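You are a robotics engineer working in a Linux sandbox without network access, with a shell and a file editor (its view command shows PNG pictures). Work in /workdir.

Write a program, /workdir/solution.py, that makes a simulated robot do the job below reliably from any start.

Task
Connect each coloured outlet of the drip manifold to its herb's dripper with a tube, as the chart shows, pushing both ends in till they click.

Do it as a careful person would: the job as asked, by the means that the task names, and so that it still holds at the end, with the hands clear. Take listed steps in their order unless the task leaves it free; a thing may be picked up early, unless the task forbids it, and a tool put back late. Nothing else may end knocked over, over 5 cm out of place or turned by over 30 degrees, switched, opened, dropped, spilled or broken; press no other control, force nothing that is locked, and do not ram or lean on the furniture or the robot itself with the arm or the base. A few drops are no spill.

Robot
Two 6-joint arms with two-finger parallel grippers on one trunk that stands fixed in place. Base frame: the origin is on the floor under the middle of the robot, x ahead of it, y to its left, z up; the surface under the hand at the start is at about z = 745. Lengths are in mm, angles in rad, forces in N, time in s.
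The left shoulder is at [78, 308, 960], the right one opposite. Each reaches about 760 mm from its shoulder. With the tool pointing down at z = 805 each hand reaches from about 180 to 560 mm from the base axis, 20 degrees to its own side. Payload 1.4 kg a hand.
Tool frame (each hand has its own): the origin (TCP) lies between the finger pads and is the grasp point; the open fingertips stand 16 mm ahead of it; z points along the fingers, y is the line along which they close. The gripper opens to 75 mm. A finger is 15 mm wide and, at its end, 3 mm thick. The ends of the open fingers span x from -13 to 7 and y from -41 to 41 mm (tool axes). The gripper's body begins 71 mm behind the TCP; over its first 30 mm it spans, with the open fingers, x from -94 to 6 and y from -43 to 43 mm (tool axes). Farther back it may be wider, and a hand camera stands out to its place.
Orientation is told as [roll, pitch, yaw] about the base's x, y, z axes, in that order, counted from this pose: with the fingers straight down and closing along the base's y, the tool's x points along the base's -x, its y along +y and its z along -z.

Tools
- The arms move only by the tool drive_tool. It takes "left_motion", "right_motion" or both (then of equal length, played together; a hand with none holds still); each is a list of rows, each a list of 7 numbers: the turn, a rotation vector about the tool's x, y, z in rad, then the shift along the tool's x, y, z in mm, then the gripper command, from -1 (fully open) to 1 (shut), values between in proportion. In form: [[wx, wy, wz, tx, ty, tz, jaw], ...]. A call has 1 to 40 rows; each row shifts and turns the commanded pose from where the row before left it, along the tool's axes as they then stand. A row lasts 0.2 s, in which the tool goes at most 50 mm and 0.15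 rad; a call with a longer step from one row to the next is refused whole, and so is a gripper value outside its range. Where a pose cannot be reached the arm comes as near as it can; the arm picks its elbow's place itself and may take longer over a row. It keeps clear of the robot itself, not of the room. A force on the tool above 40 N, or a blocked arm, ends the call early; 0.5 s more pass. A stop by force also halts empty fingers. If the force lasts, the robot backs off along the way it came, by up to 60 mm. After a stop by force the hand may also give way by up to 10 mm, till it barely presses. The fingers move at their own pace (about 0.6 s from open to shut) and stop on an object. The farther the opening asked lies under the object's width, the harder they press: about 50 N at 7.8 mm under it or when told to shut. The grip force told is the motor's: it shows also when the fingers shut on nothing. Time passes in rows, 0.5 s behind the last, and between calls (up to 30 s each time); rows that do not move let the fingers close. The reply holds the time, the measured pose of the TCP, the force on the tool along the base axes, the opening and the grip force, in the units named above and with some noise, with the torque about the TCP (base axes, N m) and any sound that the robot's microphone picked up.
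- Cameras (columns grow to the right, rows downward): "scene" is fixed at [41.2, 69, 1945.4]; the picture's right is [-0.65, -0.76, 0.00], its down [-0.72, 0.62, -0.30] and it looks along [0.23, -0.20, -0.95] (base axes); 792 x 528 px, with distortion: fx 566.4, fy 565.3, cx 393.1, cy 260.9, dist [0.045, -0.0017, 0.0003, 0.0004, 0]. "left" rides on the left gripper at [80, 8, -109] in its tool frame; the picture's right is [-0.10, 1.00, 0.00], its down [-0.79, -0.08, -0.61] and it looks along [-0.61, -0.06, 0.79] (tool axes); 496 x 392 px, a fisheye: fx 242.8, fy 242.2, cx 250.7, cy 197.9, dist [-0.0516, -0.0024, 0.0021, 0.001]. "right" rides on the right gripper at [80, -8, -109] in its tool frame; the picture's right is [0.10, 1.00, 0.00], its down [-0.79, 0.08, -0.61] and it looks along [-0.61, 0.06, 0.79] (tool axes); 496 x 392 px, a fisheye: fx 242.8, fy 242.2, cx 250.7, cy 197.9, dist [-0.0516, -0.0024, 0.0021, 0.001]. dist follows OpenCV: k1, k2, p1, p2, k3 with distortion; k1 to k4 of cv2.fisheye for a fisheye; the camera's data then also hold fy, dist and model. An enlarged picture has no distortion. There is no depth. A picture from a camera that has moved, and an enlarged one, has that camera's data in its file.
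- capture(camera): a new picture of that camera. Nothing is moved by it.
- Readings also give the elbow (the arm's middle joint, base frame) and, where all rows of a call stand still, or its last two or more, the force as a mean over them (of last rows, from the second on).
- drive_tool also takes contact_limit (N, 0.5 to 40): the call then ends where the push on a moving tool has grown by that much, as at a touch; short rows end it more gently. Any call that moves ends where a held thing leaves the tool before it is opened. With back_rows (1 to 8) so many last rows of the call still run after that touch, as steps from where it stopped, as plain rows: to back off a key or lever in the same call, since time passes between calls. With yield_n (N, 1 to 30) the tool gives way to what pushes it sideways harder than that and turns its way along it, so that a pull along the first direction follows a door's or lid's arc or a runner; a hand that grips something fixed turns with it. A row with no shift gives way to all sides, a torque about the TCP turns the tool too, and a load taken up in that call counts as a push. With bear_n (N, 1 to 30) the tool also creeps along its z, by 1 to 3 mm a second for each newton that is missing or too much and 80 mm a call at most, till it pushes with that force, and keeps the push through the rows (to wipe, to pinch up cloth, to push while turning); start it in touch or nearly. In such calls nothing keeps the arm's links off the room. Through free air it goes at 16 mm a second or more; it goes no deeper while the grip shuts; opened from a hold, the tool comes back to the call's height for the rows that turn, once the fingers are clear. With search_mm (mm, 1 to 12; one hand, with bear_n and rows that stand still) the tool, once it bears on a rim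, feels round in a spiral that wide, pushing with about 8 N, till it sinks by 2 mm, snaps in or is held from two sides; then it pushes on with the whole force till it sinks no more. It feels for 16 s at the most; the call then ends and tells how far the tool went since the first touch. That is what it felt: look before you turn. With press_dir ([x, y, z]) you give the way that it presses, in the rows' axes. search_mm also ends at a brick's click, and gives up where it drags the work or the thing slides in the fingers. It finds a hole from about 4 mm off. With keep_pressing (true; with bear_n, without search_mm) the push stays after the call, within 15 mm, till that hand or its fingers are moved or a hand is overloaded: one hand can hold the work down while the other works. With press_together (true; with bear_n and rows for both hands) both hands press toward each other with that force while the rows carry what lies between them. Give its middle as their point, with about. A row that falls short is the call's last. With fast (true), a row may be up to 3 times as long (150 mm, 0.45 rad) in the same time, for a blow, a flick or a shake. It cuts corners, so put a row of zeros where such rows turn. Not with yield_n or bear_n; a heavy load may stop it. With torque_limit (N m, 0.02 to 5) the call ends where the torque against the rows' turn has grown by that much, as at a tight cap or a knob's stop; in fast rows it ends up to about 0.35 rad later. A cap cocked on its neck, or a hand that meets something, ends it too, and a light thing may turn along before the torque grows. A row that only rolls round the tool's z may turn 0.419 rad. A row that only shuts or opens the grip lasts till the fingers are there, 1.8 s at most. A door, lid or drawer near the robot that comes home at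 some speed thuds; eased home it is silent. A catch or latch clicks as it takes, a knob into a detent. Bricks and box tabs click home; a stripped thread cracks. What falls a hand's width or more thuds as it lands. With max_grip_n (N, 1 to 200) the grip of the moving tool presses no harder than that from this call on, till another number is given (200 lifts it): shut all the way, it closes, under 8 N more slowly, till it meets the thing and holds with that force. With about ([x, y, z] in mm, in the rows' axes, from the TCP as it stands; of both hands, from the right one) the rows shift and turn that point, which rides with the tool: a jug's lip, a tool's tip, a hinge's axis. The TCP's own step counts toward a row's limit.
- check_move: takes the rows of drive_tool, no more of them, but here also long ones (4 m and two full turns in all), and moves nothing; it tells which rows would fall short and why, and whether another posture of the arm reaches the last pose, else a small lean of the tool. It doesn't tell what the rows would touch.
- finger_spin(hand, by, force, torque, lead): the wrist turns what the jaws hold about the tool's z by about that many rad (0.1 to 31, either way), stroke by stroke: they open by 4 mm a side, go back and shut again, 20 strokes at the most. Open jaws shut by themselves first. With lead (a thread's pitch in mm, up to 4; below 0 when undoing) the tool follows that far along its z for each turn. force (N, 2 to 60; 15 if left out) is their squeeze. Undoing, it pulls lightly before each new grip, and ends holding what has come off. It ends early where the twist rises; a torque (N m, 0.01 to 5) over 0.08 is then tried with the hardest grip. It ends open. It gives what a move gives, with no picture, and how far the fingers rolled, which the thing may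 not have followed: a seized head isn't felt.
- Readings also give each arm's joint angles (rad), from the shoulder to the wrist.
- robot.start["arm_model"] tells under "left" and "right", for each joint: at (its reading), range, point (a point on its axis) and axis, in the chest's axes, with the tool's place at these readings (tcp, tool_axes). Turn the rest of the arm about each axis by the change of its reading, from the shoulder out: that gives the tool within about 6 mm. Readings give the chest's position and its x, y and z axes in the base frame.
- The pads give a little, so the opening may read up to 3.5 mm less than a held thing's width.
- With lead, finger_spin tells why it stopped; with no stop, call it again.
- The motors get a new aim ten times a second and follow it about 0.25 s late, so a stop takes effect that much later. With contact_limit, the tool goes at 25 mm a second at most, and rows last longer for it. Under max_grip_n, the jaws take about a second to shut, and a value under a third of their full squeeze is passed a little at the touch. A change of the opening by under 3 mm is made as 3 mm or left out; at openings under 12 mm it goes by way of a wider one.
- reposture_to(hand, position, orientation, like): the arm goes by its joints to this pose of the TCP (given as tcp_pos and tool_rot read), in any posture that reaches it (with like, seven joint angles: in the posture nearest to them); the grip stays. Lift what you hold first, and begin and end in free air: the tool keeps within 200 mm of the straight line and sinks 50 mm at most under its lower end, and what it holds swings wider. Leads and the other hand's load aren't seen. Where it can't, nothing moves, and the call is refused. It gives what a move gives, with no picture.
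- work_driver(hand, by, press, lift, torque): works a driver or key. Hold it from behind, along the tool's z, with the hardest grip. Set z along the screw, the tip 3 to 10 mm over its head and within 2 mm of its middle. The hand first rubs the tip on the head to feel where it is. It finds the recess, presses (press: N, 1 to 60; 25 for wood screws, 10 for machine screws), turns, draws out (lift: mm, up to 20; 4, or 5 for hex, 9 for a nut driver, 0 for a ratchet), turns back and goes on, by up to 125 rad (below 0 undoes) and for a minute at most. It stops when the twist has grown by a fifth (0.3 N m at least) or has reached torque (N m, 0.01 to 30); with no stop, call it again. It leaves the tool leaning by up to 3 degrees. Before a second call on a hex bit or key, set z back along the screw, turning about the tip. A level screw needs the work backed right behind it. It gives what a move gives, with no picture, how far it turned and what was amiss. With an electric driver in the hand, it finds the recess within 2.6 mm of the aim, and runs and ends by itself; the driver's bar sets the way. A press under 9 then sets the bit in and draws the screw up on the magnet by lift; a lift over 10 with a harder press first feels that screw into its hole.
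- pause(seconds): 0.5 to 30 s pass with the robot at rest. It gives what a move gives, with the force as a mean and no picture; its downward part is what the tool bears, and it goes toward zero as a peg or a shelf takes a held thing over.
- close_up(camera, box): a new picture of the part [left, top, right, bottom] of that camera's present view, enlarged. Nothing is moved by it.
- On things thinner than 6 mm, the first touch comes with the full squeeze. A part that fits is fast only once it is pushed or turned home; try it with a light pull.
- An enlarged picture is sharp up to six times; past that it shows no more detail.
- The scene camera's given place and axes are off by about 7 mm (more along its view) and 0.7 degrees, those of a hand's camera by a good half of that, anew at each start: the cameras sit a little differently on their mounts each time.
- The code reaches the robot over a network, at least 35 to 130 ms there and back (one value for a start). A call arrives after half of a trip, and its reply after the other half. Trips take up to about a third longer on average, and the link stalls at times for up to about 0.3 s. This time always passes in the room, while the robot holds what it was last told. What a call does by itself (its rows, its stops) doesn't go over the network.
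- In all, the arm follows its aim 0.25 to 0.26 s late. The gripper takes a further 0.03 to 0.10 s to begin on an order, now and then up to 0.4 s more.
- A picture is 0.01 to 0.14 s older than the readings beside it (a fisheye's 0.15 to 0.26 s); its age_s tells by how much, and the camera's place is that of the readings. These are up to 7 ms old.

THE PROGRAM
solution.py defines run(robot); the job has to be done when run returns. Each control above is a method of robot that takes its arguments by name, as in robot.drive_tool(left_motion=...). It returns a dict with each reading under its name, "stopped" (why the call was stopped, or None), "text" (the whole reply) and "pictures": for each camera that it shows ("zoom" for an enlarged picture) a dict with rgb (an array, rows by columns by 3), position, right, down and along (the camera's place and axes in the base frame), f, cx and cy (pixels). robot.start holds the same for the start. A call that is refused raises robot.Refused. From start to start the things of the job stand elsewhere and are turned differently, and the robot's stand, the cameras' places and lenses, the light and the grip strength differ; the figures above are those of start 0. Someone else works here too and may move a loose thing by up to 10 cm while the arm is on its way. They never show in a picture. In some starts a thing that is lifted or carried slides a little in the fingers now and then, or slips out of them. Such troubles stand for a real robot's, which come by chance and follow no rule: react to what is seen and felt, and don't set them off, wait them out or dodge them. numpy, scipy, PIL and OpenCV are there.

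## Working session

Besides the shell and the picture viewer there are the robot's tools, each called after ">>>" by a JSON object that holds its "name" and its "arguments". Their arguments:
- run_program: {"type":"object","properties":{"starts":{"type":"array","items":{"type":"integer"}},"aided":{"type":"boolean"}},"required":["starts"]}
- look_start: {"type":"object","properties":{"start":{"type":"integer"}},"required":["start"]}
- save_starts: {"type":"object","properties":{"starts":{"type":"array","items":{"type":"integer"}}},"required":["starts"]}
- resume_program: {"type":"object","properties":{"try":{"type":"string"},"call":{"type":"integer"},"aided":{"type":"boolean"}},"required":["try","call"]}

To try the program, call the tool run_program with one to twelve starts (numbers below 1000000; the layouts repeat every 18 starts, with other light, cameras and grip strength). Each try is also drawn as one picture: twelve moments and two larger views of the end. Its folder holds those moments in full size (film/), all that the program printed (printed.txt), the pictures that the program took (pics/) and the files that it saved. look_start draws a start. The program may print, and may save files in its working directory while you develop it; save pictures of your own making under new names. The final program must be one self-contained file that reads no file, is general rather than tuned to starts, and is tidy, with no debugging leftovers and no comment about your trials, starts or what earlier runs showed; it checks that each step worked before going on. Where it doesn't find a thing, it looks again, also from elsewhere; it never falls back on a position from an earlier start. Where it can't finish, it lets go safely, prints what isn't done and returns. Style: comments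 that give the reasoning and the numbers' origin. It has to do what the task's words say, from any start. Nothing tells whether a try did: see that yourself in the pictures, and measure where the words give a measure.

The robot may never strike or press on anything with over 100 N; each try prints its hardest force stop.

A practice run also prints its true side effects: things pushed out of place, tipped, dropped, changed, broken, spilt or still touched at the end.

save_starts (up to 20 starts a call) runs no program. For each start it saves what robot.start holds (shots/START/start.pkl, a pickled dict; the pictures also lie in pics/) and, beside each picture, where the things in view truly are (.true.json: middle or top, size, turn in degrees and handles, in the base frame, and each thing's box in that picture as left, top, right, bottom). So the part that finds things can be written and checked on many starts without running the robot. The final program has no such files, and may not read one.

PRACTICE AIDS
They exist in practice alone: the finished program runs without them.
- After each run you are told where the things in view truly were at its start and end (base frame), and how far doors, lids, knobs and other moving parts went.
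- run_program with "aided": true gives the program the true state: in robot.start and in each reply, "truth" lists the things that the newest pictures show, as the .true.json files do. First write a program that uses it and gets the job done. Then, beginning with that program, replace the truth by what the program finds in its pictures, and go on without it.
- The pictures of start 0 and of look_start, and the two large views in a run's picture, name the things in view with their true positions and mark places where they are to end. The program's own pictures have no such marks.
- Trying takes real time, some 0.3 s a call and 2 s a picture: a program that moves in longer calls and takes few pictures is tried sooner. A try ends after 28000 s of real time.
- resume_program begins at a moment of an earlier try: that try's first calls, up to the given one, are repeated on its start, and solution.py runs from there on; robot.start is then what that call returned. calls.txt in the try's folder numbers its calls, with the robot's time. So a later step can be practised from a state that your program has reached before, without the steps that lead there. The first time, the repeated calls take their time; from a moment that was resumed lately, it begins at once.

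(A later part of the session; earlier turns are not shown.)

```bash
cd /workdir; cat src/f_arm.py src/g_room.py
```

```text
# ---------------------------------------------------------------- calibration

class Calibration:
    """Kalman filter for where the rig stands and for what each arm's readings miss.

    The readings come from the motors, so each joint has an unknown offset, the shoulder sags with reach, and the
    camera sits a little off its mount. Every picture of the rig tells the camera's true pose and so improves these.
    """
    PER_ARM = 13

    def __init__(self, rig):
        self.state = np.r_[rig.t, azimuth_of(rig.R[:, 0]), np.zeros(2 * self.PER_ARM)]
        # Doubts as the data sheet gives them: scene camera about 20 mm at the table, tool 2 to 6 degrees over six
        # joints, camera mount 4 mm and 0.4 degrees.
        arm = np.r_[[1.6 * DEG] * 6, [3.5] * 3, [0.4 * DEG] * 3, 0.15 * DEG]
        self.cover = np.diag(np.r_[15, 15, 1, 1.5 * DEG, arm, arm] ** 2)

    def own(self, hand):
        first = 4 + self.PER_ARM * HANDS.index(hand)
        return np.arange(first, first + self.PER_ARM)

    def rig(self, state=None):
        state = self.state if state is None else state
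        return Pose(state[:3], rot(UP * state[3]))

    def offsets(self, hand, q, state=None):
        own = (self.state if state is None else state)[self.own(hand)]
        reach = UPPER_ARM * np.sin(q[1]) + FOREARM * np.sin(q[1] + q[2])
        return own[:6] + np.eye(6)[1] * (own[12] + 0.1 * DEG) * (reach - 300) / 100

    def camera(self, arm, q, state=None):
        own = (self.state if state is None else state)[self.own(arm.hand)]
        tool = Pose(*arm.kin.pose(q + self.offsets(arm.hand, q, state)))
        return tool @ arm.mount.nudged(own[6:12], arm.mount.t)

    def mismatch(self, arm, q, seen, state):
        """The nudge about the camera that takes its modelled pose in the rig's frame to the seen one."""
        model = self.rig(state).inverse() @ self.camera(arm, q, state)
        return np.r_[seen.t - model.t, rotvec(seen.R @ model.R.T)]

    def rates(self, arm, q, seen, state):
        now, rates = self.mismatch(arm, q, seen, state), np.zeros((6, len(state)))
        for i in np.r_[0:4, self.own(arm.hand)]:
            rates[:, i] = (now - self.mismatch(arm, q, seen, state + 1e-4 * np.eye(len(state))[i])) / 1e-4
        return now, rates

    def doubt(self, arm):
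        """How far off (mm, degrees) the camera's present pose relative to the rig may be."""
        _, rates = self.rates(arm, arm.q, self.rig().inverse() @ self.camera(arm, arm.q), self.state)
        variance = np.diag(rates @ self.cover @ rates.T)
        return np.sqrt(variance[:3].max()) + 1.5, np.sqrt(variance[3:].max()) / DEG + 0.4

    def learn(self, arm, seen, information):
        """Takes in one sighting of the camera's pose in the rig's frame; an implausible one is refused."""
        # Play in the gears leaves about 1 mm and 0.25 degrees that no offset explains.
        noise = np.linalg.inv(spread(1., 0.25)) + np.linalg.inv(information + spread(30, 10))
        state = self.state
        for _ in range(3):
            miss, rates = self.rates(arm, arm.q, seen, state)
            miss = miss + rates @ (state - self.state)
            weight = np.linalg.inv(rates @ self.cover @ rates.T + noise)
            gain = self.cover @ rates.T @ weight
            state = self.state + gain @ miss
        if miss @ weight @ miss > 40:
            return False
        self.state, self.cover = state, self.cover - gain @ rates @ self.cover
        return True


# ---------------------------------------------------------------- moving an arm

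# Both measured from command against reading: how far friction holds a joint behind its command, and the torque
# (N mm) that a joint gives for each radian by which the command leads it.
FRICTION_LAG = np.array([0.1, 0.25, 0.22, 0.18, 0.2, 0.14]) * DEG
STIFFNESS = np.array([80., 80., 80., 12., 10., 10.]) * 1000
JAW_OPEN, JAW_SHUT = -1., 1.
PARKED = np.array([-1.45, -0.25, 1.75, 1.45, np.pi / 2, 0.])      # folded, hand high, turned out to its own side
FINGER_FRONT, FINGER_TIP = 5., 16.5          # the fingers' side toward the camera (x) and their ends (z)


class Trouble(Exception):
    """A step did not work; the caller decides whether to try again."""


def jaw_for(opening):
    return 1 - 2 * opening / 75


def finger_thickness(z):
    return np.interp(z, [-55, -42, -10, 16], [27, 24, 10, 3])


class Arm:
    """One arm and its camera. Poses given to it and told by it are true ones, by the calibration."""

    def __init__(self, robot, hand):
        self.robot, self.hand, self.kin = robot, hand, Kinematics(robot.start, hand)
        self.calibration, self.jaw, self.droop, self.clicks, self.pops = None, JAW_OPEN, np.zeros(6), 0, 0
        self.take_readings(robot.start)
        self.aim, self.aim_known = self.read, True
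        self.lens = View(robot.start['pictures'][hand])
        self.mount = self.read.inverse() @ Pose(self.lens.position, self.lens.axes)

    def take_readings(self, reply):
        tool = Rotation.from_euler('xyz', reply[self.hand + '_tool_rot']).as_matrix() @ tool_axes(0.)
        self.read = Pose(reply[self.hand + '_tcp_pos'], tool)
        q = self.kin.joints(self.read.t, self.read.R)
        self.q = np.array(reply[self.hand + '_joint angles'])[JOINTS] if q is None else q
        self.width, self.force = reply[self.hand + '_gripper_width'], np.array(reply[self.hand + '_wrist_force'])
        self.clicks += any(sound in str(reply.get('heard', '')) for sound in ('snap', 'click'))
        self.pops += 'pop' in str(reply.get('heard', ''))

    @property
    def pose(self):
        return Pose(*self.kin.pose(self.q + self.calibration.offsets(self.hand, self.q)))

    def joints_for(self, pose):
        """The readings at which the tool truly has this pose, or None."""
        q = self.kin.joints(pose.t, pose.R)
        return None if q is None else q - self.calibration.offsets(self.hand, q)

    def margin(self, pose):
        q = self.joints_for(pose)
        return -1. if q is None else self.kin.margin(q)

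    def bracing(self, q, force, at):
        """How far each joint's command has to lead so that the point at (tool axes) pushes with this force.

        The wrist is several times softer than the shoulder, so a command that merely lies deeper would push askew.
        """
        tcp, R, points, axes = self.kin.chain(q)
        return (axes * np.cross(tcp + R @ at - points, force)).sum(1) / STIFFNESS

    def give(self, direction, at):
        """How many mm the point at gives way for each newton in this direction."""
        return float(self.bracing(self.q, direction, at) ** 2 @ STIFFNESS)

    def rows(self, path):
        steps = [a.inverse() @ b for a, b in zip([self.aim] + path, path)]
        return [[float(x) for x in (*rotvec(s.R), *s.t, self.jaw)] for s in steps]

    def drive(self, path, **options):
        """Runs through these commanded poses, or raises Trouble if the arm is stopped or falls short.

        The rows are steps, so the robot's commanded pose has to be kept track of. After a stop it goes on from where
        the tool is; after falling short, it does so in position or in turn, whichever was missed.
        """
        for first in range(0, len(path), 40):
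            part = path[first:first + 40]
            try:
                reply = self.robot.drive_tool(**{self.hand + '_motion': self.rows(part)}, **options)
            except self.robot.Refused as refusal:
                raise Trouble(f'a move was refused: {refusal}')
            self.take_readings(reply)
            self.aim, short = part[-1], re.search(r'short by ([\d.]+) mm', reply['text'])
            if reply['stopped'] or (short and float(short[1]) > 0):
                self.aim, self.aim_known = self.read, False
                raise Trouble(reply['stopped'] or 'the arm fell short')
            if short:
                self.aim, self.aim_known = Pose(self.aim.t, self.read.R), False

    def path_through(self, stations, speed):
        """Commanded poses, at most speed mm apart, with the joints turning evenly from one station to the next."""
        first, path = self.kin.joints(self.aim.t, self.aim.R), []
        first = self.q if first is None else first
        for last in stations:
            at = lambda s: Pose(*self.kin.pose(first + s * (last - first)))
            probe = [at(s) for s in np.linspace(0, 1, 9)]
            steps = [a.inverse() @ b for a, b in zip(probe, probe[1:])]
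            count = int(8.4 * max(max(norm(s.t) / speed, norm(rotvec(s.R)) / 0.14) for s in steps)) + 1
            path += [at(s) for s in np.arange(1, count + 1) / count]
            first = last
        return path + path[-1:]      # the last row lets the arm come to rest

    def move(self, *poses, speed=45., force=None, at=None, free=True):
        """Goes through these poses to the last, where it pushes with force, if that is given.

        Each joint is led by its friction lag. After a move through free air, what it still missed corrects the droop;
        only in part, since every move also has a random error of about 0.8 mm.
        """
        targets = [self.joints_for(pose) for pose in poses]
        if targets[-1] is None or self.kin.margin(targets[-1]) < -0.08:
            raise Trouble('a pose is out of reach')
        targets = [q for q in targets if q is not None]
        way = targets[-1] - ([self.q] + targets)[-2]
        lead = np.sign(way) * FRICTION_LAG * (np.abs(way) > 0.06 * DEG)
        if force is not None:
            lead = lead + self.bracing(targets[-1], force, at)
        self.drive(self.path_through([self.within_limits(q) for q in targets[:-1] + [targets[-1] + lead]], speed))
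        if free and force is None and self.aim_known:
            self.droop = np.clip(self.droop + 0.4 * (targets[-1] - self.q), -1.5 * DEG, 1.5 * DEG)
        elif free and force is None:
            self.aim, self.aim_known = Pose(*self.kin.pose(self.q + lead + self.droop)), True

    def stir(self, pose, forces, at):
        """Stays in this pose, in touch with something, while the point at pushes with one force after the other."""
        q = self.joints_for(pose)
        self.drive(self.path_through([self.within_limits(q + self.bracing(q, force, at)) for force in forces], 8.))

    def within_limits(self, q):
        return np.clip(q + self.droop, self.kin.low + 0.005, self.kin.high - 0.005)

    def settle(self, pose, within, speed=20.):
        for _ in range(3):
            self.move(pose, speed=speed)
            if norm(self.pose.t - pose.t) < within:
                break

    def grip(self, jaw, **options):
        self.jaw = jaw
        self.drive([self.aim], **options)

    def true_view(self, picture):
        view = View(picture)
        told = Pose(*self.kin.pose(self.q)) @ self.mount
        true = self.calibration.camera(self, self.q) @ told.inverse() @ Pose(view.position, view.axes)
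        view.position, view.axes = true.t, true.R
        return view

    def look(self):
        return self.true_view(self.robot.capture(camera=self.hand)['pictures'][self.hand])

    def look_closely(self, points, border):
        """An enlarged picture of these points with border mm around them."""
        camera = self.calibration.camera(self, self.q)
        self.lens.position, self.lens.axes = camera.t, camera.R
        box = self.lens.box_around(points, border)
        return self.true_view(self.robot.close_up(camera=self.hand, box=box)['pictures']['zoom'])

    def sight_rig(self, view):
        """Finds the rig in this picture and learns from it. Returns the rig's pose in the picture's frame, or None."""
        found = locate_rig(view, self.calibration.rig(), *self.calibration.doubt(self), hidden=self.hides())
        if found is None:
            return None
        rig, _, information = found
        seen = rig.inverse() @ Pose(view.position, view.axes)
        if not self.calibration.learn(self, seen, information):
            return None
        camera = self.calibration.camera(self, self.q)
        view.position, view.axes = camera.t, camera.R
        return camera @ seen.inverse()

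    def hides(self):
        """A test of which points this hand's own fingers or body hide from its camera."""
        to_tool, half = self.pose.inverse(), self.width / 2

        def hidden(view, points):
            eye = to_tool(view.position)
            rays = to_tool(points) - eye
            share = (FINGER_FRONT - eye[0]) / np.minimum(rays[..., 0], -1e-6)      # where a ray passes the fingers
            y, z = np.abs(eye[1] + share * rays[..., 1]), eye[2] + share * rays[..., 2]
            return (z < -55) | ((z < FINGER_TIP) & (y > half - 0.5) & (y < half + finger_thickness(z)))
        return hidden


# ---------------------------------------------------------------- what the hand has to keep clear of

@functools.lru_cache
def hand_shape(opening):
    """Balls (centre in tool axes, radius) that outline the hand, so close that no socket fits between them.

    The fingers' outline was measured in pictures; the body's size is the data sheet's.
    """
    back = lambda z: np.interp(z, [-53, 16], [-94, -8])
    outline = [(x, z) for z in np.linspace(16, -53, 6) for x in np.linspace(back(z), 7, 2 - int(back(z) / 16))[1:]] \
        + [(back(z), z) for z in np.linspace(16, -53, 14)]
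    # The fingertips may come nearer to things than the rest: their place is known best.
    fingers = [[x, side * (opening / 2 + finger_thickness(z)), z, -5 * (z > 0)] for side in (-1, 1) for x, z in outline]
    body = [[x, y, z, 0] for x in np.linspace(-94, 6, 7) for y in np.linspace(-43, 43, 6) for z in (-71, -101)
            if z == -71 or abs(y) == 43 or x in (-94, 6)]
    camera = [[20, 0, -108, 8], [40, 0, -108, 8], [60, 0, -110, 8], [86, 0, -122, 20]]
    wrist = [[-44, 0, -125, 35], [*WRIST, 40]]
    balls = np.array(fingers + body + camera + wrist, float)
    return balls[:, :3], balls[:, 3]


SIGHT_LINE = np.linspace([80, 0, -109], [8, 0, 28], 6)      # from the camera to a held connector's tip


def outside(*excess):
    """Distance to a box or cylinder from how far a point exceeds it in each of its directions; negative inside."""
    excess = np.array(np.broadcast_arrays(*excess))
    return np.linalg.norm(np.maximum(excess, 0), axis=0) + np.minimum(excess.max(0), 0)


def between(value, low, high):
    return np.maximum(low - value, value - high)


def body_distance(points):
    """Distance to the robot's base plate and the arms' columns, sized by where check_move stops the hand."""
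    x, y, z = points.T
    plate = outside(x - 163, np.abs(y) - 441, between(z, 809, 859))
    from_axis = np.hypot(x - 60, np.abs(y) - 300)
    return np.min([plate, outside(from_axis - 110, between(z, 830, 868)), outside(from_axis - 64, between(z, 830, 985))], 0)


def rig_distance(points, filled, spared=None):
    """Distance of points in the rig's frame to manifold, planter, plants, plugs and all sockets but the spared one."""
    x, y, z = points.T
    pipe = outside(np.hypot(x, z - 24) - np.where(np.abs(y) > 193, 17.5, 14.5), between(y, -232, 262))
    feet = outside(np.abs(x) - 31, between(np.abs(y), 193, 215), z - 8)
    walls = np.maximum(between(x, 72, 232), np.abs(y) - 275)
    planter = np.minimum(outside(walls, z - 70), outside(between(walls, -10, 0), z - 80))
    plants = outside(between(x, 170, 225), np.abs(y) - 255, z - 140)
    apart = np.hypot(x - SOCKETS[:, :1], y - SOCKETS[:, 1:2])
    sockets = outside(apart - 12.3, z - SOCKETS[:, 2:])[np.arange(len(SOCKETS)) != spared]
    plugs = outside(apart - BODY_RADIUS, z - SOCKETS[:, 2:] - BODY_LENGTH)[sorted(filled)]
    return np.min([pipe, feet, planter, plants, *sockets, *plugs], 0)


def arch_distance(points, pair):
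    """Distance of points in the rig's frame to where the arch between two plugs may be, or the room under it.

    The tube leaves both plugs straight up, but the arch may lean to either side, mostly by less than 25 degrees.
    """
    a, b = SOCKETS[list(pair)] + UP * BODY_LENGTH
    span, along = norm((b - a)[:2]), unit((b - a) * [1, 1, 0])
    s = np.linspace(0, 1, 20)
    blend, rise = s * s * (3 - 2 * s), 215 - 0.55 * norm(b - a)
    x, z = (points - a) @ along, points[:, 2]
    height = np.interp(x, span * blend, a[2] + (b[2] - a[2]) * blend + 3 * s * (1 - s) * rise)
    sway = np.tan(25 * DEG) * np.clip(z - np.interp(x, [0, span], [a[2], b[2]]), 0, 0.75 * rise)
    return outside(np.abs((points - a) @ cross(UP, along)) - sway, between(x, 0, span), z - height)


def chord_distance(points, pairs):
    """Level distance of points in the rig's frame to the nearest line between the sockets of one of the pairs."""
    lines = [np.linspace(*SOCKETS[list(pair), :2], 12) for pair in pairs] or [np.full((1, 2), 1e4)]
    return np.linalg.norm(np.atleast_2d(points)[:, None, :2] - np.vstack(lines), axis=2).min(1)


def tightness(value, least, ample):
    """A cost: nothing from ample on, 1 at least, and prohibitive below that."""
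    return np.inf if value < least else (max(ample - value, 0) / (ample - least)) ** 2


class Room:
    """What stands on the table, and what it costs an arm to take a pose among it."""

    def __init__(self, calibration, pairs=(), filled=()):
        self.calibration, self.pairs, self.filled = calibration, list(pairs), set(filled)
        self.failures = []      # tool poses in which something has just gone wrong

    @property
    def joined(self):
        return [pair for pair in self.pairs if self.filled.issuperset(pair)]

    def changed(self, filled=(), emptied=()):
        """The room as it will be with these sockets filled and these emptied."""
        return Room(self.calibration, self.pairs, self.filled.union(filled) - set(emptied))

    def free_sockets(self):
        return [i for i in range(len(SOCKETS)) if i not in self.filled]

    def posture_cost(self, arm, q):
        """Nearness of these joint readings to the joints' limits and to the robot's body, which it avoids as if the
        fingers were wide open."""
        cost = tightness(arm.kin.margin(q), 0.02, 0.2) if q is not None else np.inf
        if cost < np.inf:
            centres, radii = hand_shape(75.)
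            tcp, R, joints, _ = arm.kin.chain(q)
            clear = body_distance(np.vstack([centres @ R.T + tcp, joints[3]])) - np.r_[np.maximum(radii, 0), 40]
            cost += tightness(clear.min(), 2, 16)
        return cost

    def arch_cost(self, placement, opening):
        """The fingers may push an arch aside. But the camera's stalk would hook it, and it may hide the socket."""
        centres, radii = hand_shape(opening)
        points = placement(np.vstack([centres, SIGHT_LINE]))
        clear = np.min([arch_distance(points, pair) for pair in self.joined], 0) - np.r_[radii, [0] * len(SIGHT_LINE)]
        among, in_sight = np.split(np.clip((15 - clear) / 25, 0, 1), [len(centres)])
        camera = centres[:, 0] > 10
        return 3 * among[~camera].mean() + 5 * among[camera].max() ** 2 + 1.5 * in_sight.mean()

    def cost(self, arm, pose, opening, socket=None):
        cost = self.posture_cost(arm, arm.joints_for(pose))
        if cost < np.inf:
            centres, radii = hand_shape(opening)
            placement = self.calibration.rig().inverse() @ pose
            points = placement(centres)
            cost += 2 * tightness((rig_distance(points, self.filled, socket) - radii).min(), 3, 14)
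            cost += tightness((points[:, 2] - radii)[centres[:, 2] < -20].min(), 6, 24)
            cost += self.arch_cost(placement, opening) if self.joined and cost < np.inf else 0
            for other in self.failures:
                cost += 1.5 * (norm(pose.t - other.t) < 40) * np.exp(-(norm(rotvec(pose.R.T @ other.R)) / 0.45) ** 2)
        return cost
```

```bash
cd /workdir; cat src/h_plan.py
```

```text
# ---------------------------------------------------------------- choosing grasps

GRASP_SLANT = 72 * DEG      # with less, the palm meets the table or the tube's arch
PUSH_SLANT = 20 * DEG       # the push then points nearly at the wrist, and the camera stays high
PUSHES = (15., 22., 29., 35.)      # the tightest fit takes about 25 N, friction some more; the arm stops at 40 N
HELD_WIDTH = 13.
TUBE_SPAN = 320.            # between the faces of a loose tube's connectors
# A tube that is plugged in at one end arches over and comes down about this far away, its free connector leaning
# so far from the vertical (outlet, dripper).
SPAN, LANDING_TILT = (250., 228.), (56 * DEG, 42 * DEG)
AZIMUTHS = np.arange(-180, 180, 5) * DEG

Grasp = namedtuple('Grasp', 'R opening back')           # back: how far behind the connector's face the pads close
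Stand = namedtuple('Stand', 'socket yaw azimuth')       # azimuth: where the tube leads from the hand


def cheapest(options, *stages):
    """Of options (cost, choice), the one that costs least with each stage's cost added. Later stages are the dearer
    ones to reckon and are skipped where an option has lost already."""
    best = (np.inf, None)
    for cost, choice in sorted(options, key=lambda option: option[0]):
        for stage in stages:
            cost += stage(choice) if cost < best[0] else 0
        if cost < best[0]:
            best = cost, choice
    return best


def grasp_pose(connector, grasp):
    """The tool pose of this grasp, as low as the table lets the fingertips get."""
    pose = Pose(connector([0, 0, -grasp.back]) - grasp.R @ PINCH, grasp.R)
    return raised(pose, max(0., TABLE - pose(hand_shape(grasp.opening)[0])[:, 2].min()))


def shallowness(connector, grasp):
    """How far the table keeps the middle of the pads above the connector's axis."""
    return grasp_pose(connector, grasp)(PINCH)[2] - connector([0, 0, -grasp.back])[2]


def cheapest_grasp(room, arm, connector, options):
    """Options are (cost, (roll, twist, slant, opening, back)). The hand may be rolled about the connector's axis,
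    and twisted about its own: closing turns the connector into line."""
    @functools.lru_cache
    def build(option):
        roll, twist, slant, opening, back = option
        R = rot(connector.z * roll) @ tool_axes(azimuth_of(-connector.z), slant - tilt_of(connector)) @ rot(UP * twist)
        return Grasp(R, opening, back), grasp_pose(connector, Grasp(R, opening, back))

    def in_view(option):      # the base plate must not hide the connector
        return tightness(body_distance(np.linspace(build(option)[1](arm.mount.t), connector(TIP), 24)).min(), 3, 15)

    cost, option = cheapest(options, lambda o: 0 if arm.margin(build(o)[1]) > 0 else np.inf,
                            lambda o: 3 * tightness(-shallowness(connector, build(o)[0]), -10, -3), in_view,
                            lambda o: room.cost(arm, build(o)[1], o[3]),
                            lambda o: 0.3 * room.posture_cost(arm, arm.joints_for(raised(build(o)[1], 45))))
    return cost, option and build(option)[0]


def awkwardness(tilt, roll, twist, opening):
    """A roll lifts one finger off a connector that lies flat; a twisted hand needs a wider opening."""
    return (roll * np.sin(tilt) ** 3 / (22 * DEG)) ** 2 + (roll / (80 * DEG)) ** 2 + (twist / (20 * DEG)) ** 2 \
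        + (0.3 + abs(twist) / (15 * DEG)) * (opening < 30)


def best_grasp(room, arm, connector, coarse=False):
    """The least cost at which this arm can take the connector for plugging, and the grasp for that."""
    tilt = tilt_of(connector)
    rolls = np.arange(-60, 61, 30 if coarse else 15) * DEG
    twists = [0.] if coarse else np.array([0, -14, 14, -28, 28]) * DEG
    slants = [s for s in np.arange(28, 93, 8) * DEG if -30 * DEG < s - tilt < 40 * DEG]
    # A connector that lies flat, or is turned into line, ends up about 2 mm farther out of the fingers.
    back = lambda twist: OVERHANG - 1.5 * (tilt > 75 * DEG) - abs(twist) / (14 * DEG)
    options = [(awkwardness(tilt, roll, twist, opening) + ((slant - GRASP_SLANT) / (25 * DEG)) ** 2,
                (roll, twist, slant, opening, back(twist)))
               for roll, twist, slant, opening in itertools.product(rolls, twists, slants, (34., 23.))]
    best = cheapest_grasp(room, arm, connector, [option for option in options if option[0] < 4])
    return best if best[0] < 4.5 else (np.inf, None)


def any_grasp(room, arm, connector):
    """Like best_grasp, but just for moving the connector to a better place: at any slant, either way round, and if
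    need be by the tube behind it."""
    tilt = tilt_of(connector)
    options = [(awkwardness(tilt, roll, twist, opening) + (lean / (40 * DEG)) ** 2 + about / 6 + (back > BODY_LENGTH),
                (roll, twist + about, tilt + lean, opening, back))
               for roll, twist, about, lean, opening, back in itertools.product(
                   np.arange(-45, 46, 15) * DEG, np.array([0, -20, 20, -35, 35]) * DEG, (0, np.pi),
                   np.arange(-72, 49, 12) * DEG, (34., 23.), (13., 48.)) if abs(lean) < 50 * DEG]
    return cheapest_grasp(room, arm, connector, [option for option in options if option[0] < 6])


def holds_well(held, slack=0.):
    """Once pivoted, the face has to clear the fingertips (10 mm) while the pads hold more than the tapered tail."""
    overhang = overhang_of(held) + offset_of(held) * np.sin(slant_of(held) - PUSH_SLANT)
    return 12.5 - 0.5 * slack < overhang < 20.5 + slack and -4 - slack < offset_of(held) < 5 + slack


# ---------------------------------------------------------------- choosing how to stand at a socket

def plug_pose(top, yaw, held, height=-SPIGOT_LENGTH):
    """The tool pose that holds the connector upright with its tip this high over a socket's top."""
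    R = tool_axes(yaw, slant_of(held))
    R = turn_onto(R @ held.z, -UP) @ R
    return Pose(top + UP * height - R @ held(TIP), R)


def pushing_cost(room, arm, socket, pose, force, at):
    """The cost of a pose at a socket. The command leads it by the joints' give and has to be allowed as well, and so
    has the pose from which the hand comes down. A stretched arm is soft and rubs hard in its joints."""
    cost = room.cost(arm, pose, 26., socket)
    if cost < np.inf:
        q = arm.joints_for(pose)
        cost += 0.5 * room.posture_cost(arm, q + arm.bracing(q, force, at))
        cost += 0.3 * room.posture_cost(arm, arm.joints_for(raised(pose, 26)))
        cost += (max(norm((pose.t - arm.kin.base)[:2]) - 480, 0) / 70) ** 2
    return cost


def best_plugging(room, arm, stands, slant=None):
    """Of stands (cost, stand), the one in which a connector is best pushed home: cost, stand and slant.

    Unless the slant is given, it is still to be set by pivoting, which ends some degrees off.
    """
    def push(choice, off=0.):
        stand, held = choice[0], held_as(choice[1] + off)
        pose = plug_pose(room.calibration.rig()(SOCKETS[stand.socket]), stand.yaw, held)
        return pushing_cost(room, arm, stand.socket, pose, -UP * PUSHES[-2], held(TIP))

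    slants = PUSH_SLANT + np.array([0, 8, -9, -18, -28]) * DEG if slant is None else [slant]
    offs = [lambda choice, off=off: 0.2 * min(push(choice, off * DEG), 3.) for off in (7, -7) if slant is None]
    cost, choice = cheapest([(cost + ((s - PUSH_SLANT) / (19 * DEG)) ** 2, (stand, s)) for cost, stand in stands for s in slants],
                            push, *offs)
    return cost, *(choice or (None, None))


def best_pivoting(room, arm, stands, slant, wanted):
    """Of stands (cost, stand), the one in which a connector is best pivoted to the wanted slant: cost, stand and
    the hand's lean. The spigot should start about 40 degrees off the vertical at most, or it may jam."""
    def pivot(choice, ahead, height):
        (socket, yaw, _), R = choice[0], tool_axes(choice[0].yaw, choice[1])
        pose = Pose(room.calibration.rig()(SOCKETS[socket]) + way * ahead * heading(yaw) + height * UP - R @ PINCH, R)
        return 0.7 * pushing_cost(room, arm, socket, pose, -5 * way * heading(yaw), PINCH)

    way = np.sign(slant - wanted)
    liked = float(np.clip(slant - 40 * DEG, wanted + 6 * DEG, 45 * DEG)) if way > 0 else wanted
    options = [(cost + (change / (10 * DEG)) ** 2, (stand, liked + change))
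               for cost, stand in stands for change in np.array([0, 6, -6, 12, -12]) * DEG]
    # The pads begin the swing 32 mm beside the socket's middle and end it 9 mm beside it.
    cost, choice = cheapest(options, lambda choice: pivot(choice, 9, 21), lambda choice: pivot(choice, 32, 15))
    return cost, *(choice or (None, None))


def tube_needed(room, first, socket, yaw):
    """How much tube it takes from the plug at first to a hand at the socket; from 265 mm on it is taut.

    The tube leaves the fingers about 70 mm from the socket on the palm's side, and bends with a radius of about 18 mm.
    """
    back = room.calibration.rig().R @ (SOCKETS[first] - SOCKETS[socket])
    ahead, aside = back @ heading(yaw) - 70, abs(back @ heading(yaw + np.pi / 2)) - 18
    return 30 + np.hypot(np.hypot(ahead, aside), back[2]) + 18 * np.arctan2(max(aside, 0), ahead)


def tethered_stands(room, first, socket):
    """Stands for the free end of a tube that is plugged in at first. The tube leaves the hand on the palm's side;
    with the palm turned from the plug, it has to go round the hand."""
    back = azimuth_of(room.calibration.rig().R @ (SOCKETS[first] - SOCKETS[socket]))
    return [((turn / (100 * DEG)) ** 4 + 0.2 * (turn / (80 * DEG)) ** 2
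             + 2 * tightness(-tube_needed(room, first, socket, back + turn), -262, -205), Stand(socket, back + turn, back))
            for turn in np.arange(-140, 141, 10) * DEG]


def tethered_stations(room, first):
    """Stands for pivoting such a free end at any free socket. In a light grip, the tube should neither be bent
    sharply nor drag over an arch."""
    stations = []
    for socket in room.free_sockets():
        line = np.linspace(SOCKETS[first], SOCKETS[socket], 10)
        cost = 2.5 * tightness(norm(line[-1] - line[0]), 60, 125) + 0.7 * (chord_distance(line, room.joined).min() < 12)
        stations += [(cost + own + 0.5 * ((stand.yaw - stand.azimuth) / (60 * DEG)) ** 2, stand)
                     for own, stand in tethered_stands(room, first, socket)[::2]]
    return stations


def finishing_cost(room, arm, first, second):
    """What it costs this arm to pivot the free end of the tube at first and to plug it in at second."""
    cost = best_plugging(room, arm, tethered_stands(room, first, second))[0]
    return cost + best_pivoting(room, arm, tethered_stations(room, first), GRASP_SLANT, PUSH_SLANT)[0] if cost < np.inf else cost


# ---------------------------------------------------------------- choosing where a tube comes to lie

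def flat_at(point, azimuth):
    """A connector lying on the table with its tube toward the azimuth."""
    return placed([point[0], point[1], TABLE + BODY_RADIUS], -heading(azimuth))


def landing(room, socket, azimuth):
    """How the free connector comes to rest when the tube is laid from this socket toward the azimuth."""
    tilt = LANDING_TILT[socket >= COUNT]
    axis = np.sin(tilt) * heading(azimuth) - np.cos(tilt) * UP
    face = room.calibration.rig()(SOCKETS[socket]) + SPAN[socket >= COUNT] * heading(azimuth)
    return placed([face[0], face[1], TABLE + resting_height(axis)], axis)


def is_clear(room, connector, by=0.):
    points = room.calibration.rig().inverse()(connector([TIP, TAIL / 2, TAIL * 1.4]))
    return rig_distance(points, room.filled).min() > by


def lands_freely(room, connector):
    """On bare table between the planter's back and the table's edge, which lies 110 mm or more before the manifold."""
    return -95 < room.calibration.rig().inverse()(connector(TIP))[0] < 228 and is_clear(room, connector, 8)


def landing_costs(room, arms, first, second):
    """For each of the azimuths in which the free end may lie: what it costs to take it there and to plug it in."""
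    finishing = {arm: finishing_cost(room, arm, first, second) for arm in arms}
    least, costs = min(finishing.values()), np.full(len(AZIMUTHS), np.inf)
    for i, azimuth in enumerate(AZIMUTHS):
        free_end = landing(room, first, azimuth)
        if least < np.inf and lands_freely(room, free_end):
            costs[i] = cheapest([(cost, arm) for arm, cost in finishing.items()],
                                lambda arm: best_grasp(room, arm, free_end, coarse=True)[0])[0]
    return np.minimum(costs, least + 7)      # from elsewhere it can be moved, with some risk


def laying_costs(room, socket):
    """For each of the azimuths: the cost of setting a hanging end down that way and drawing the tube to the socket.

    That line should lead away from the arches, or the hand drags one along, and end on bare table.
    """
    costs = []
    for azimuth in AZIMUTHS:
        line = SOCKETS[socket] + np.outer(np.arange(0, 301, 30), room.calibration.rig().R.T @ heading(azimuth))
        clear, on_table = chord_distance(line, room.joined), line[line[:, 0] > -70]
        costs.append((max(min(clear[0], 75) + 15 - clear[1:].min(), 0) / 15) ** 2 + ((len(line) - len(on_table)) / 4) ** 2
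                     + 1.5 * (rig_distance(on_table[-1:] * [1, 1, 0] + 20 * UP, ())[0] < 0) + 3 * (line[-1, 0] > 250))
    return np.array(costs)


def trailing_stands(socket, costs_at):
    """For each yaw, the stand with the best azimuth for a loose tube; costs_at(turns) gives each azimuth's cost."""
    stands = []
    for yaw in AZIMUTHS[::2]:
        turns = wrap(yaw - AZIMUTHS)
        costs = costs_at(turns) + (turns / (50 * DEG)) ** 2 + np.where(np.abs(turns) > 66 * DEG, np.inf, 0)
        stands.append((float(costs.min()), Stand(socket, yaw, AZIMUTHS[costs.argmin()])))
    return stands


def loose_stations(room):
    """Stands for pivoting a loose tube's connector at any free socket."""
    stations = []
    for socket in room.free_sockets():
        laying = laying_costs(room, socket)
        stations += [option for option in trailing_stands(socket, lambda turns: laying)[::2] if option[0] < 4]
    return stations


def starting_stands(room, socket, landings):
    """Stands for a tube's first end, each behind the cost of what follows from it (landings, by azimuth)."""
    def costs_at(turns):
        # The tube's stiffness draws the free end about a third of the way to the hand's yaw, give or take 6 degrees.
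        misses = wrap(AZIMUTHS - (AZIMUTHS + 0.35 * turns)[:, None]) / (6 * DEG + 0.05 * np.abs(turns)[:, None])
        shares = np.exp(-0.5 * misses ** 2)
        return laying + shares @ np.minimum(landings, 1e3) / shares.sum(1)

    laying = laying_costs(room, socket)
    return [option for option in trailing_stands(socket, costs_at) if option[0] < 100]


def starting_cost(room, arm, stands):
    """What it costs this arm to pivot a loose tube's connector, to plug it in one of these stands, and all the rest."""
    return best_plugging(room, arm, stands)[0] + best_pivoting(room, arm, loose_stations(room), GRASP_SLANT, PUSH_SLANT)[0]


def leaving_slant(held):
    """The slant with which the tube leaves the hand: where the connector's is small, the palm turns it aside."""
    slant = slant_of(held)
    return slant if slant < -25 * DEG else max(slant, 55 * DEG)


def release_pose(bed, held, turn, lean):
    """The tool pose that holds the connector just over the bed, with the tube leading the same way."""
    R = tool_axes(azimuth_of(-bed.z) + turn + np.pi * (leaving_slant(held) < 0), lean)
    lowest = min((R @ held(TIP))[2], (R @ held(TAIL))[2], (R @ held.t)[2] - BODY_RADIUS, (R @ PINCH)[2] - 10)
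    return Pose([*(bed.t - R @ held.t)[:2], TABLE + 4 - lowest], R)


def best_release(room, arm, held, beds, *stages):
    """Of beds (cost, connector pose), the one in which the held connector is best let go, and the tool pose for it."""
    options = [(cost + (turn / (30 * DEG)) ** 2 + ((abs(slant_of(held) - lean) - tilt_of(bed)) / (50 * DEG)) ** 2,
                (bed, release_pose(bed, held, turn, lean)))
               for (cost, bed), turn, lean in itertools.product(beds, np.array([0, -25, 25, -50, 50]) * DEG,
                                                                np.array([-25, -10, 10, 30]) * DEG)]
    return cheapest(options, lambda choice: room.cost(arm, choice[1], 30.), *stages)[1] or (None, None)


def best_bed(room, arm, arms, held, others):
    """Where to put down a loose tube so that one of its ends can be taken well: the bed of the held end and the
    tool pose to let go in."""
    rig, beds, near_ends = room.calibration.rig(), [], {}
    for x, y, side, azimuth in itertools.product((-50, 0, 50), (320, 370, 420), (-1, 1), np.arange(-80, 81, 20) * DEG):
        near = flat_at(rig([x, side * y, 0]), azimuth)
        far = flat_at(near.t + TUBE_SPAN * heading(azimuth), azimuth + np.pi)
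        tube = rig.inverse()(np.linspace(near.t, far.t, 11))
        cost = (azimuth / (60 * DEG)) ** 2 + sum(norm(c.t - near.t) < 45 for c in others) \
            + tightness(rig_distance(tube, room.filled).min(), -30, 20) + max(0., np.abs(tube[:, 1]).max() - 480) / 50
        for bed, doubt in ((near, 0), (far, 1)):      # the end that hangs comes down less surely
            beds.append((cost + doubt + norm(bed.t - arm.pose.t) / 400, bed))
            near_ends[bed] = near
    taking = functools.lru_cache(lambda near: min(best_grasp(room, other, near, coarse=True)[0] for other in arms))
    return best_release(room, arm, held, [bed for bed in beds if bed[0] < 8], lambda choice: taking(near_ends[choice[0]]))
```

```bash
cd /workdir; cat src/i_steps.py
```

```text
# ---------------------------------------------------------------- travelling, looking and taking

CLEAR_HEIGHT = TABLE + 250      # over the arches of plugged tubes


class Handling:
    """Travelling, looking, and taking and putting down connectors."""

    def __init__(self, robot):
        self.robot, self.arms = robot, [Arm(robot, hand) for hand in HANDS]
        self.room, self.working = None, None
        self.held = None         # the connector in the working hand, in tool axes
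        self.attempt = None      # the tool pose that is to be avoided for a while if the present step fails

    @property
    def rig(self):
        return self.room.calibration.rig()

    def note_failure(self):
        self.room.failures += [self.attempt] if self.attempt else []
        self.attempt = None

    def above(self, arm, pose, height):
        """The pose lifted to about this height. As far as the arm needs it, the fingers tip outward, and failing that
        the pose stays lower or comes nearer."""
        q, out = arm.joints_for(pose), unit((pose(WRIST) - arm.kin.base) * [1, 1, 0])
        least = 0.06 if q is None else np.clip(arm.kin.margin(q) - 0.01, 0.02, 0.06)
        options = itertools.product(np.arange(0, 73, 6) * DEG, range(0, 181, 30), (0, 30, 60, 100, -30))
        for tip, lower, nearer in sorted(options, key=lambda o: o[0] / (65 * DEG) + o[1] / 30 + abs(o[2]) / 28):
            high = Pose([*(pose.t - nearer * out)[:2], max(height - lower, pose.t[2])], rot(cross(out, UP) * tip) @ pose.R)
            if arm.margin(high) > least and self.room.posture_cost(arm, arm.joints_for(high)) < 1.5:
                return high
        return pose

    def lift(self, arm, by):
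        arm.move(self.above(arm, arm.pose, arm.pose.t[2] + by), speed=15, free=False)

    def travel(self, arm, goal, height=CLEAR_HEIGHT):
        """Up, over and down to the goal. The other arm is parked first."""
        if self.working not in (None, arm):
            self.park(self.working)
        self.working = arm
        near = norm((goal.t - arm.pose.t)[:2]) < 60 and norm(rotvec(goal.R.T @ arm.pose.R)) < 0.8
        arm.move(*([] if near else [self.above(arm, arm.pose, height), self.above(arm, goal, height)]), goal)

    def park(self, arm):
        arm.move(self.above(arm, arm.pose, CLEAR_HEIGHT), Pose(*arm.kin.pose(PARKED)))
        self.working = None

    def look_at(self, target, yaw, distance=260., arm=None):
        """A picture of this place from near this yaw, with the calibration refreshed by it, and the arm that took it."""
        likeliest = arm or self.arms[int(target[1] < 0)]
        poses = []
        for turn, lean in itertools.product(np.arange(-100, 101, 20) * DEG, np.arange(-20, 41, 10) * DEG):
            R = tool_axes(yaw + turn, lean)      # the target shows beside the fingers
            poses.append(((turn / (60 * DEG)) ** 2 + ((lean + 10 * DEG) / (35 * DEG)) ** 2,
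                          Pose(target - R @ (likeliest.mount.t + distance * unit([-0.2, 0, 1])), R)))
        for arm in sorted(self.arms, key=lambda other: other is not likeliest):
            in_view = lambda pose: 3 * (body_distance(np.linspace(pose(arm.mount.t), target, 24)).min() < 5)
            pose = cheapest(poses, lambda pose: self.room.cost(arm, pose, 50.), in_view)[1]
            if pose:
                arm.jaw = JAW_OPEN
                self.travel(arm, pose)
                view = arm.look()
                r = arm.sight_rig(view)
                note('zone', view, rig=r)  #dbg
                return arm, view
        raise Trouble('there is no pose to look from')

    def connectors_in(self, arm, view, wanted):
        """The connectors in this picture that are not plugged in; wanted tests a rough position beforehand."""
        plugs, fits = [placed(self.rig(SOCKETS[i]), -UP) for i in self.room.filled], []
        for spot in teal_spots(view):
            at_spot = lambda c: norm(view.project(middle_of(c)) - spot) < 7 * view.pixels_per_mm(c.t)
            if any(map(at_spot, plugs + distinct(view, fits))):
                continue
            connector, merit = connector_on_table(view, spot)
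            if wanted(connector.t) and merit > 0.15:
                zoom = arm.look_closely(middle_of(connector), 45)
                new = [(c, merit) for c, merit in fits_in(zoom, arm.hides()) if merit > 0.45 and zoom.shows(c([TIP, TAIL])).all()]
                fits += [(lowered(view, c) if is_clear(self.room, c) else c, merit) for c, merit in new]
                note('zoom', zoom, conns=distinct(zoom, new))  #dbg
        return distinct(view, fits, plugs)

    def see_resting(self, arm, connector):
        """A close look at a connector that should still be about where it was."""
        view = arm.look_closely(connector([TIP, TAIL]), 22)
        change = lambda c: norm(c.t - connector.t) / 100 + angle_between(c.z, connector.z) / 3
        found, merit = max(fits_in(view, arm.hides(), [connector]), key=lambda fit: fit[1] - change(fit[0]))
        note('rest', view, conn=found, tool=arm.pose, w=arm.width); print(f'  rest q {merit:.2f} tilt {tilt_of(found) / DEG:.0f} az {azimuth_of(found.z) / DEG:.0f}', self.rig.inverse()(found([0, 0, -10])), self.robot.near(found.t))  #dbg
        is_plug = any(norm(found.t - self.rig(SOCKETS[i])) < 12 and tilt_of(found) < 25 * DEG for i in self.room.filled)
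        if merit < 0.3 or norm(found.t - connector.t) > 45 or is_plug:
            raise Trouble('the connector is not where it was seen')
        return found

    def see_held(self, arm, guesses, top=None):
        """Looks how the connector sits in the hand. Returns the picture, which also shows a socket's top if given."""
        if arm.width < 9:
            raise Trouble('the connector is not in the hand')
        points = (arm.pose @ guesses[0])([TIP, TAIL])
        view = arm.look_closely(points if top is None else np.vstack([points, top, top - UP * 14]), 9)
        # A socket's hole looks just like the tip, so the tip counts only while it is seen well beside that.
        with_tip = top is None or angle_between(points[0] - view.position, top - view.position) > 3.5 * DEG
        held, quality = fit_held(view, arm.pose, guesses, arm.hides(), with_tip)
        c = arm.pose @ held; print(f'  held slant {slant_of(held) / DEG:.1f} lat {held.z[1] / DEG:.1f} face', held.t, f'over {overhang_of(held):.1f} q {quality:.2f} tilt {tilt_of(c) / DEG:.1f} w {arm.width}', self.robot.near(c.t))  #dbg
        if top is None or quality < 0.3: note('held', view, conn=c, tool=arm.pose, w=arm.width)  #dbg
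        if quality < 0.25 and top is None:
            raise Trouble('the connector cannot be seen in the hand')
        self.held = held if quality > 0.3 else guesses[0]      # at a socket, another tube may cover it
        return view

    def reach_for(self, arm, connector, grasp):
        """Brings the open fingers down around a connector. The hand may nudge the tube on the way, so it looks again.

        A connector that lies flat is only held well if the fingertips press on the table.
        """
        lead = np.zeros(3)
        for lift in (12, 5, 5):
            pose = grasp_pose(connector, grasp)
            arm.settle(raised(pose, lift), 1.5)
            down = Pose(pose.t + lead - UP, pose.R)
            arm.move(down, down, speed=8, free=False, force=-UP * 3. * (shallowness(connector, grasp) > 0.1), at=PINCH)
            lead += 0.7 * np.clip(pose(PINCH) - arm.pose(PINCH), -4, 4) * [1, 1, 0]
            connector = self.see_resting(arm, connector)
            miss = grasp_pose(connector, grasp)(PINCH) - arm.pose(PINCH)
            print(f'  miss {miss @ connector.z:.1f}', miss @ pose.R, arm.force)  #dbg
            if abs(miss @ connector.z) < 2 + 6 * (grasp.back > BODY_LENGTH) and norm(miss) < 4.5 + grasp.back / 16:
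                break
        if norm(miss) > 8 + grasp.back / 16:
            raise Trouble('the hand does not get down to the connector')
        return connector

    def take(self, arm, connector, for_plugging=True):
        """Picks up a connector that was seen a moment ago; unless it is for plugging, any hold will do."""
        grasp = None
        for height in (60., 22.):
            grasp = (best_grasp if for_plugging else any_grasp)(self.room, arm, connector)[1] or grasp
            if grasp is None:
                raise Trouble('the connector cannot be reached')
            h = Pose(0 * UP, grasp.R).inverse() @ connector; print(f'  grasp slant {slant_of(h) / DEG:.0f} twist {h.z[1] / DEG:.0f} roll {grasp.R[2, 1] / DEG:.0f} lean {lean_of(grasp.R) / DEG:.0f} open {grasp.opening:.0f} back {grasp.back:.0f}')  #dbg
            self.attempt, arm.jaw = grasp_pose(connector, grasp), jaw_for(grasp.opening)
            self.travel(arm, self.above(arm, self.attempt, self.attempt.t[2] + height))
            connector = self.see_resting(arm, connector)
        for _ in range(3):
            connector = self.reach_for(arm, connector, grasp)
            seen = arm.pose.inverse() @ connector
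            guesses = [held_as(slant_of(seen) + off * DEG, overhang_of(seen)) for off in (0, 10, -10)]
            arm.grip(JAW_SHUT, max_grip_n=200 if grasp.back < BODY_LENGTH else 25)
            self.held = guesses[0]
            if for_plugging and abs(arm.width - HELD_WIDTH) < 2:      # else a tube lies between pad and connector
                self.see_held(arm, guesses)
            fitting = abs(arm.width - HELD_WIDTH) < 2 and (holds_well(self.held) or not for_plugging)
            if fitting or (grasp.back > BODY_LENGTH and 1.5 < arm.width < 7):
                self.attempt = None
                return self.lift(arm, 35)
            say('  REGRASP', arm.width, self.robot.n)  #dbg
            self.held = None
            arm.grip(jaw_for(grasp.opening))
            connector = self.see_resting(arm, connector)
        raise Trouble('the fingers get no good hold')

    def let_go(self, arm):
        self.held = None
        arm.grip(jaw_for(26))
        self.lift(arm, 60)

    def lower_toward(self, arm, goal, azimuth, reach):
        """Carries a loose tube to the goal so that it trails from there toward the azimuth.

        The hanging end is set down up to reach mm away, a bit too far, and drawn in: that leaves the tube straight.
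        The tube has to leave the hand well off the vertical meanwhile, or it may flop to any side.
        """
        slant, leaving = abs(slant_of(self.held)) / DEG, -held_as(leaving_slant(self.held)).z
        R = goal.R @ rot(EY * max(0., lean_of(goal.R) - max(leaving_slant(self.held) - 55 * DEG, 0)))
        # So far the hanging end is out and down from the hand; a part of the tube lies between the fingers.
        hangs_out, hangs_down = np.interp(slant, [30, 75], [100, 150]), np.interp(slant, [20, 75], [210, 250])
        options = []
        for out in np.arange(reach, 100, -20):
            spot = np.array([*(goal.t + out * heading(azimuth))[:2], TABLE + hangs_down - 40])
            far = Pose(spot, R)
            for _ in range(3):
                far = self.above(arm, Pose(spot - hangs_out * unit(far.R @ leaving * [1, 1, 0]), R), spot[2] + 60)
            launch = far.R @ leaving * [1, 1, 0]
            miss = norm((far.t + hangs_out * unit(launch) - spot)[:2])
            cost = (reach - out) / 100 + miss / 15 + 2 * (norm(launch) < 0.4) + 3 * (self.rig.inverse()(spot)[0] < -70)
            options.append((cost, far))
            if cost < (reach - out) / 100 + 0.2:
                break
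        far = cheapest(options, lambda pose: 0.1 * self.room.posture_cost(arm, arm.joints_for(pose)))[1] \
            or self.above(arm, Pose(goal.t, R), TABLE + hangs_down)
        way = self.rig.inverse()(np.linspace(arm.pose.t, far.t, 12))
        height = TABLE + hangs_down + (230 if chord_distance(way, self.room.joined).min() < 110 else 90)
        say(f'  lower out {out:.0f} height {height - TABLE:.0f} far', self.rig.inverse()(far.t), f'launch {norm(launch):.2f} {azimuth_of(launch) / DEG:.0f}')  #dbg
        arm.move(self.above(arm, arm.pose, height), self.above(arm, far, height), speed=30)
        arm.move(far, speed=15)
        self.robot.pause(seconds=1.)      # the tube stops swinging
        self.robot.hanging(arm)  #dbg
        halfway = Pose(goal.t + 0.4 * (far.t - goal.t) * [1, 1, 0], R)
        arm.move(self.above(arm, halfway, goal.t[2] + 65), raised(goal, 15), goal, speed=20)

    def swing(self, arm, first, goal):
        """Carries the free end of a tube that is plugged in at first to the goal, over the arches.

        The higher the hand goes, the nearer it has to stay to the plug, or the tube would pull on that.
        """
        anchor = self.rig(SOCKETS[first] + UP * BODY_LENGTH)

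        def aloft(pose, within, height):
            out = (pose.t - anchor) * [1, 1, 0]
            nearer = Pose(pose.t - unit(out) * max(0., norm(out) - within), pose.R)
            return self.above(arm, nearer if arm.margin(nearer) > 0.02 else pose, anchor[2] + height)

        way = self.rig.inverse()(np.linspace(arm.pose.t, goal.t, 12))
        within, height = (115, 170) if chord_distance(way, self.room.joined).min() < 30 else (150, 120)
        arm.move(aloft(arm.pose, 185, 85), aloft(arm.pose, within, height), aloft(goal, within, height),
                 aloft(goal, 185, 85), goal, speed=25)
```

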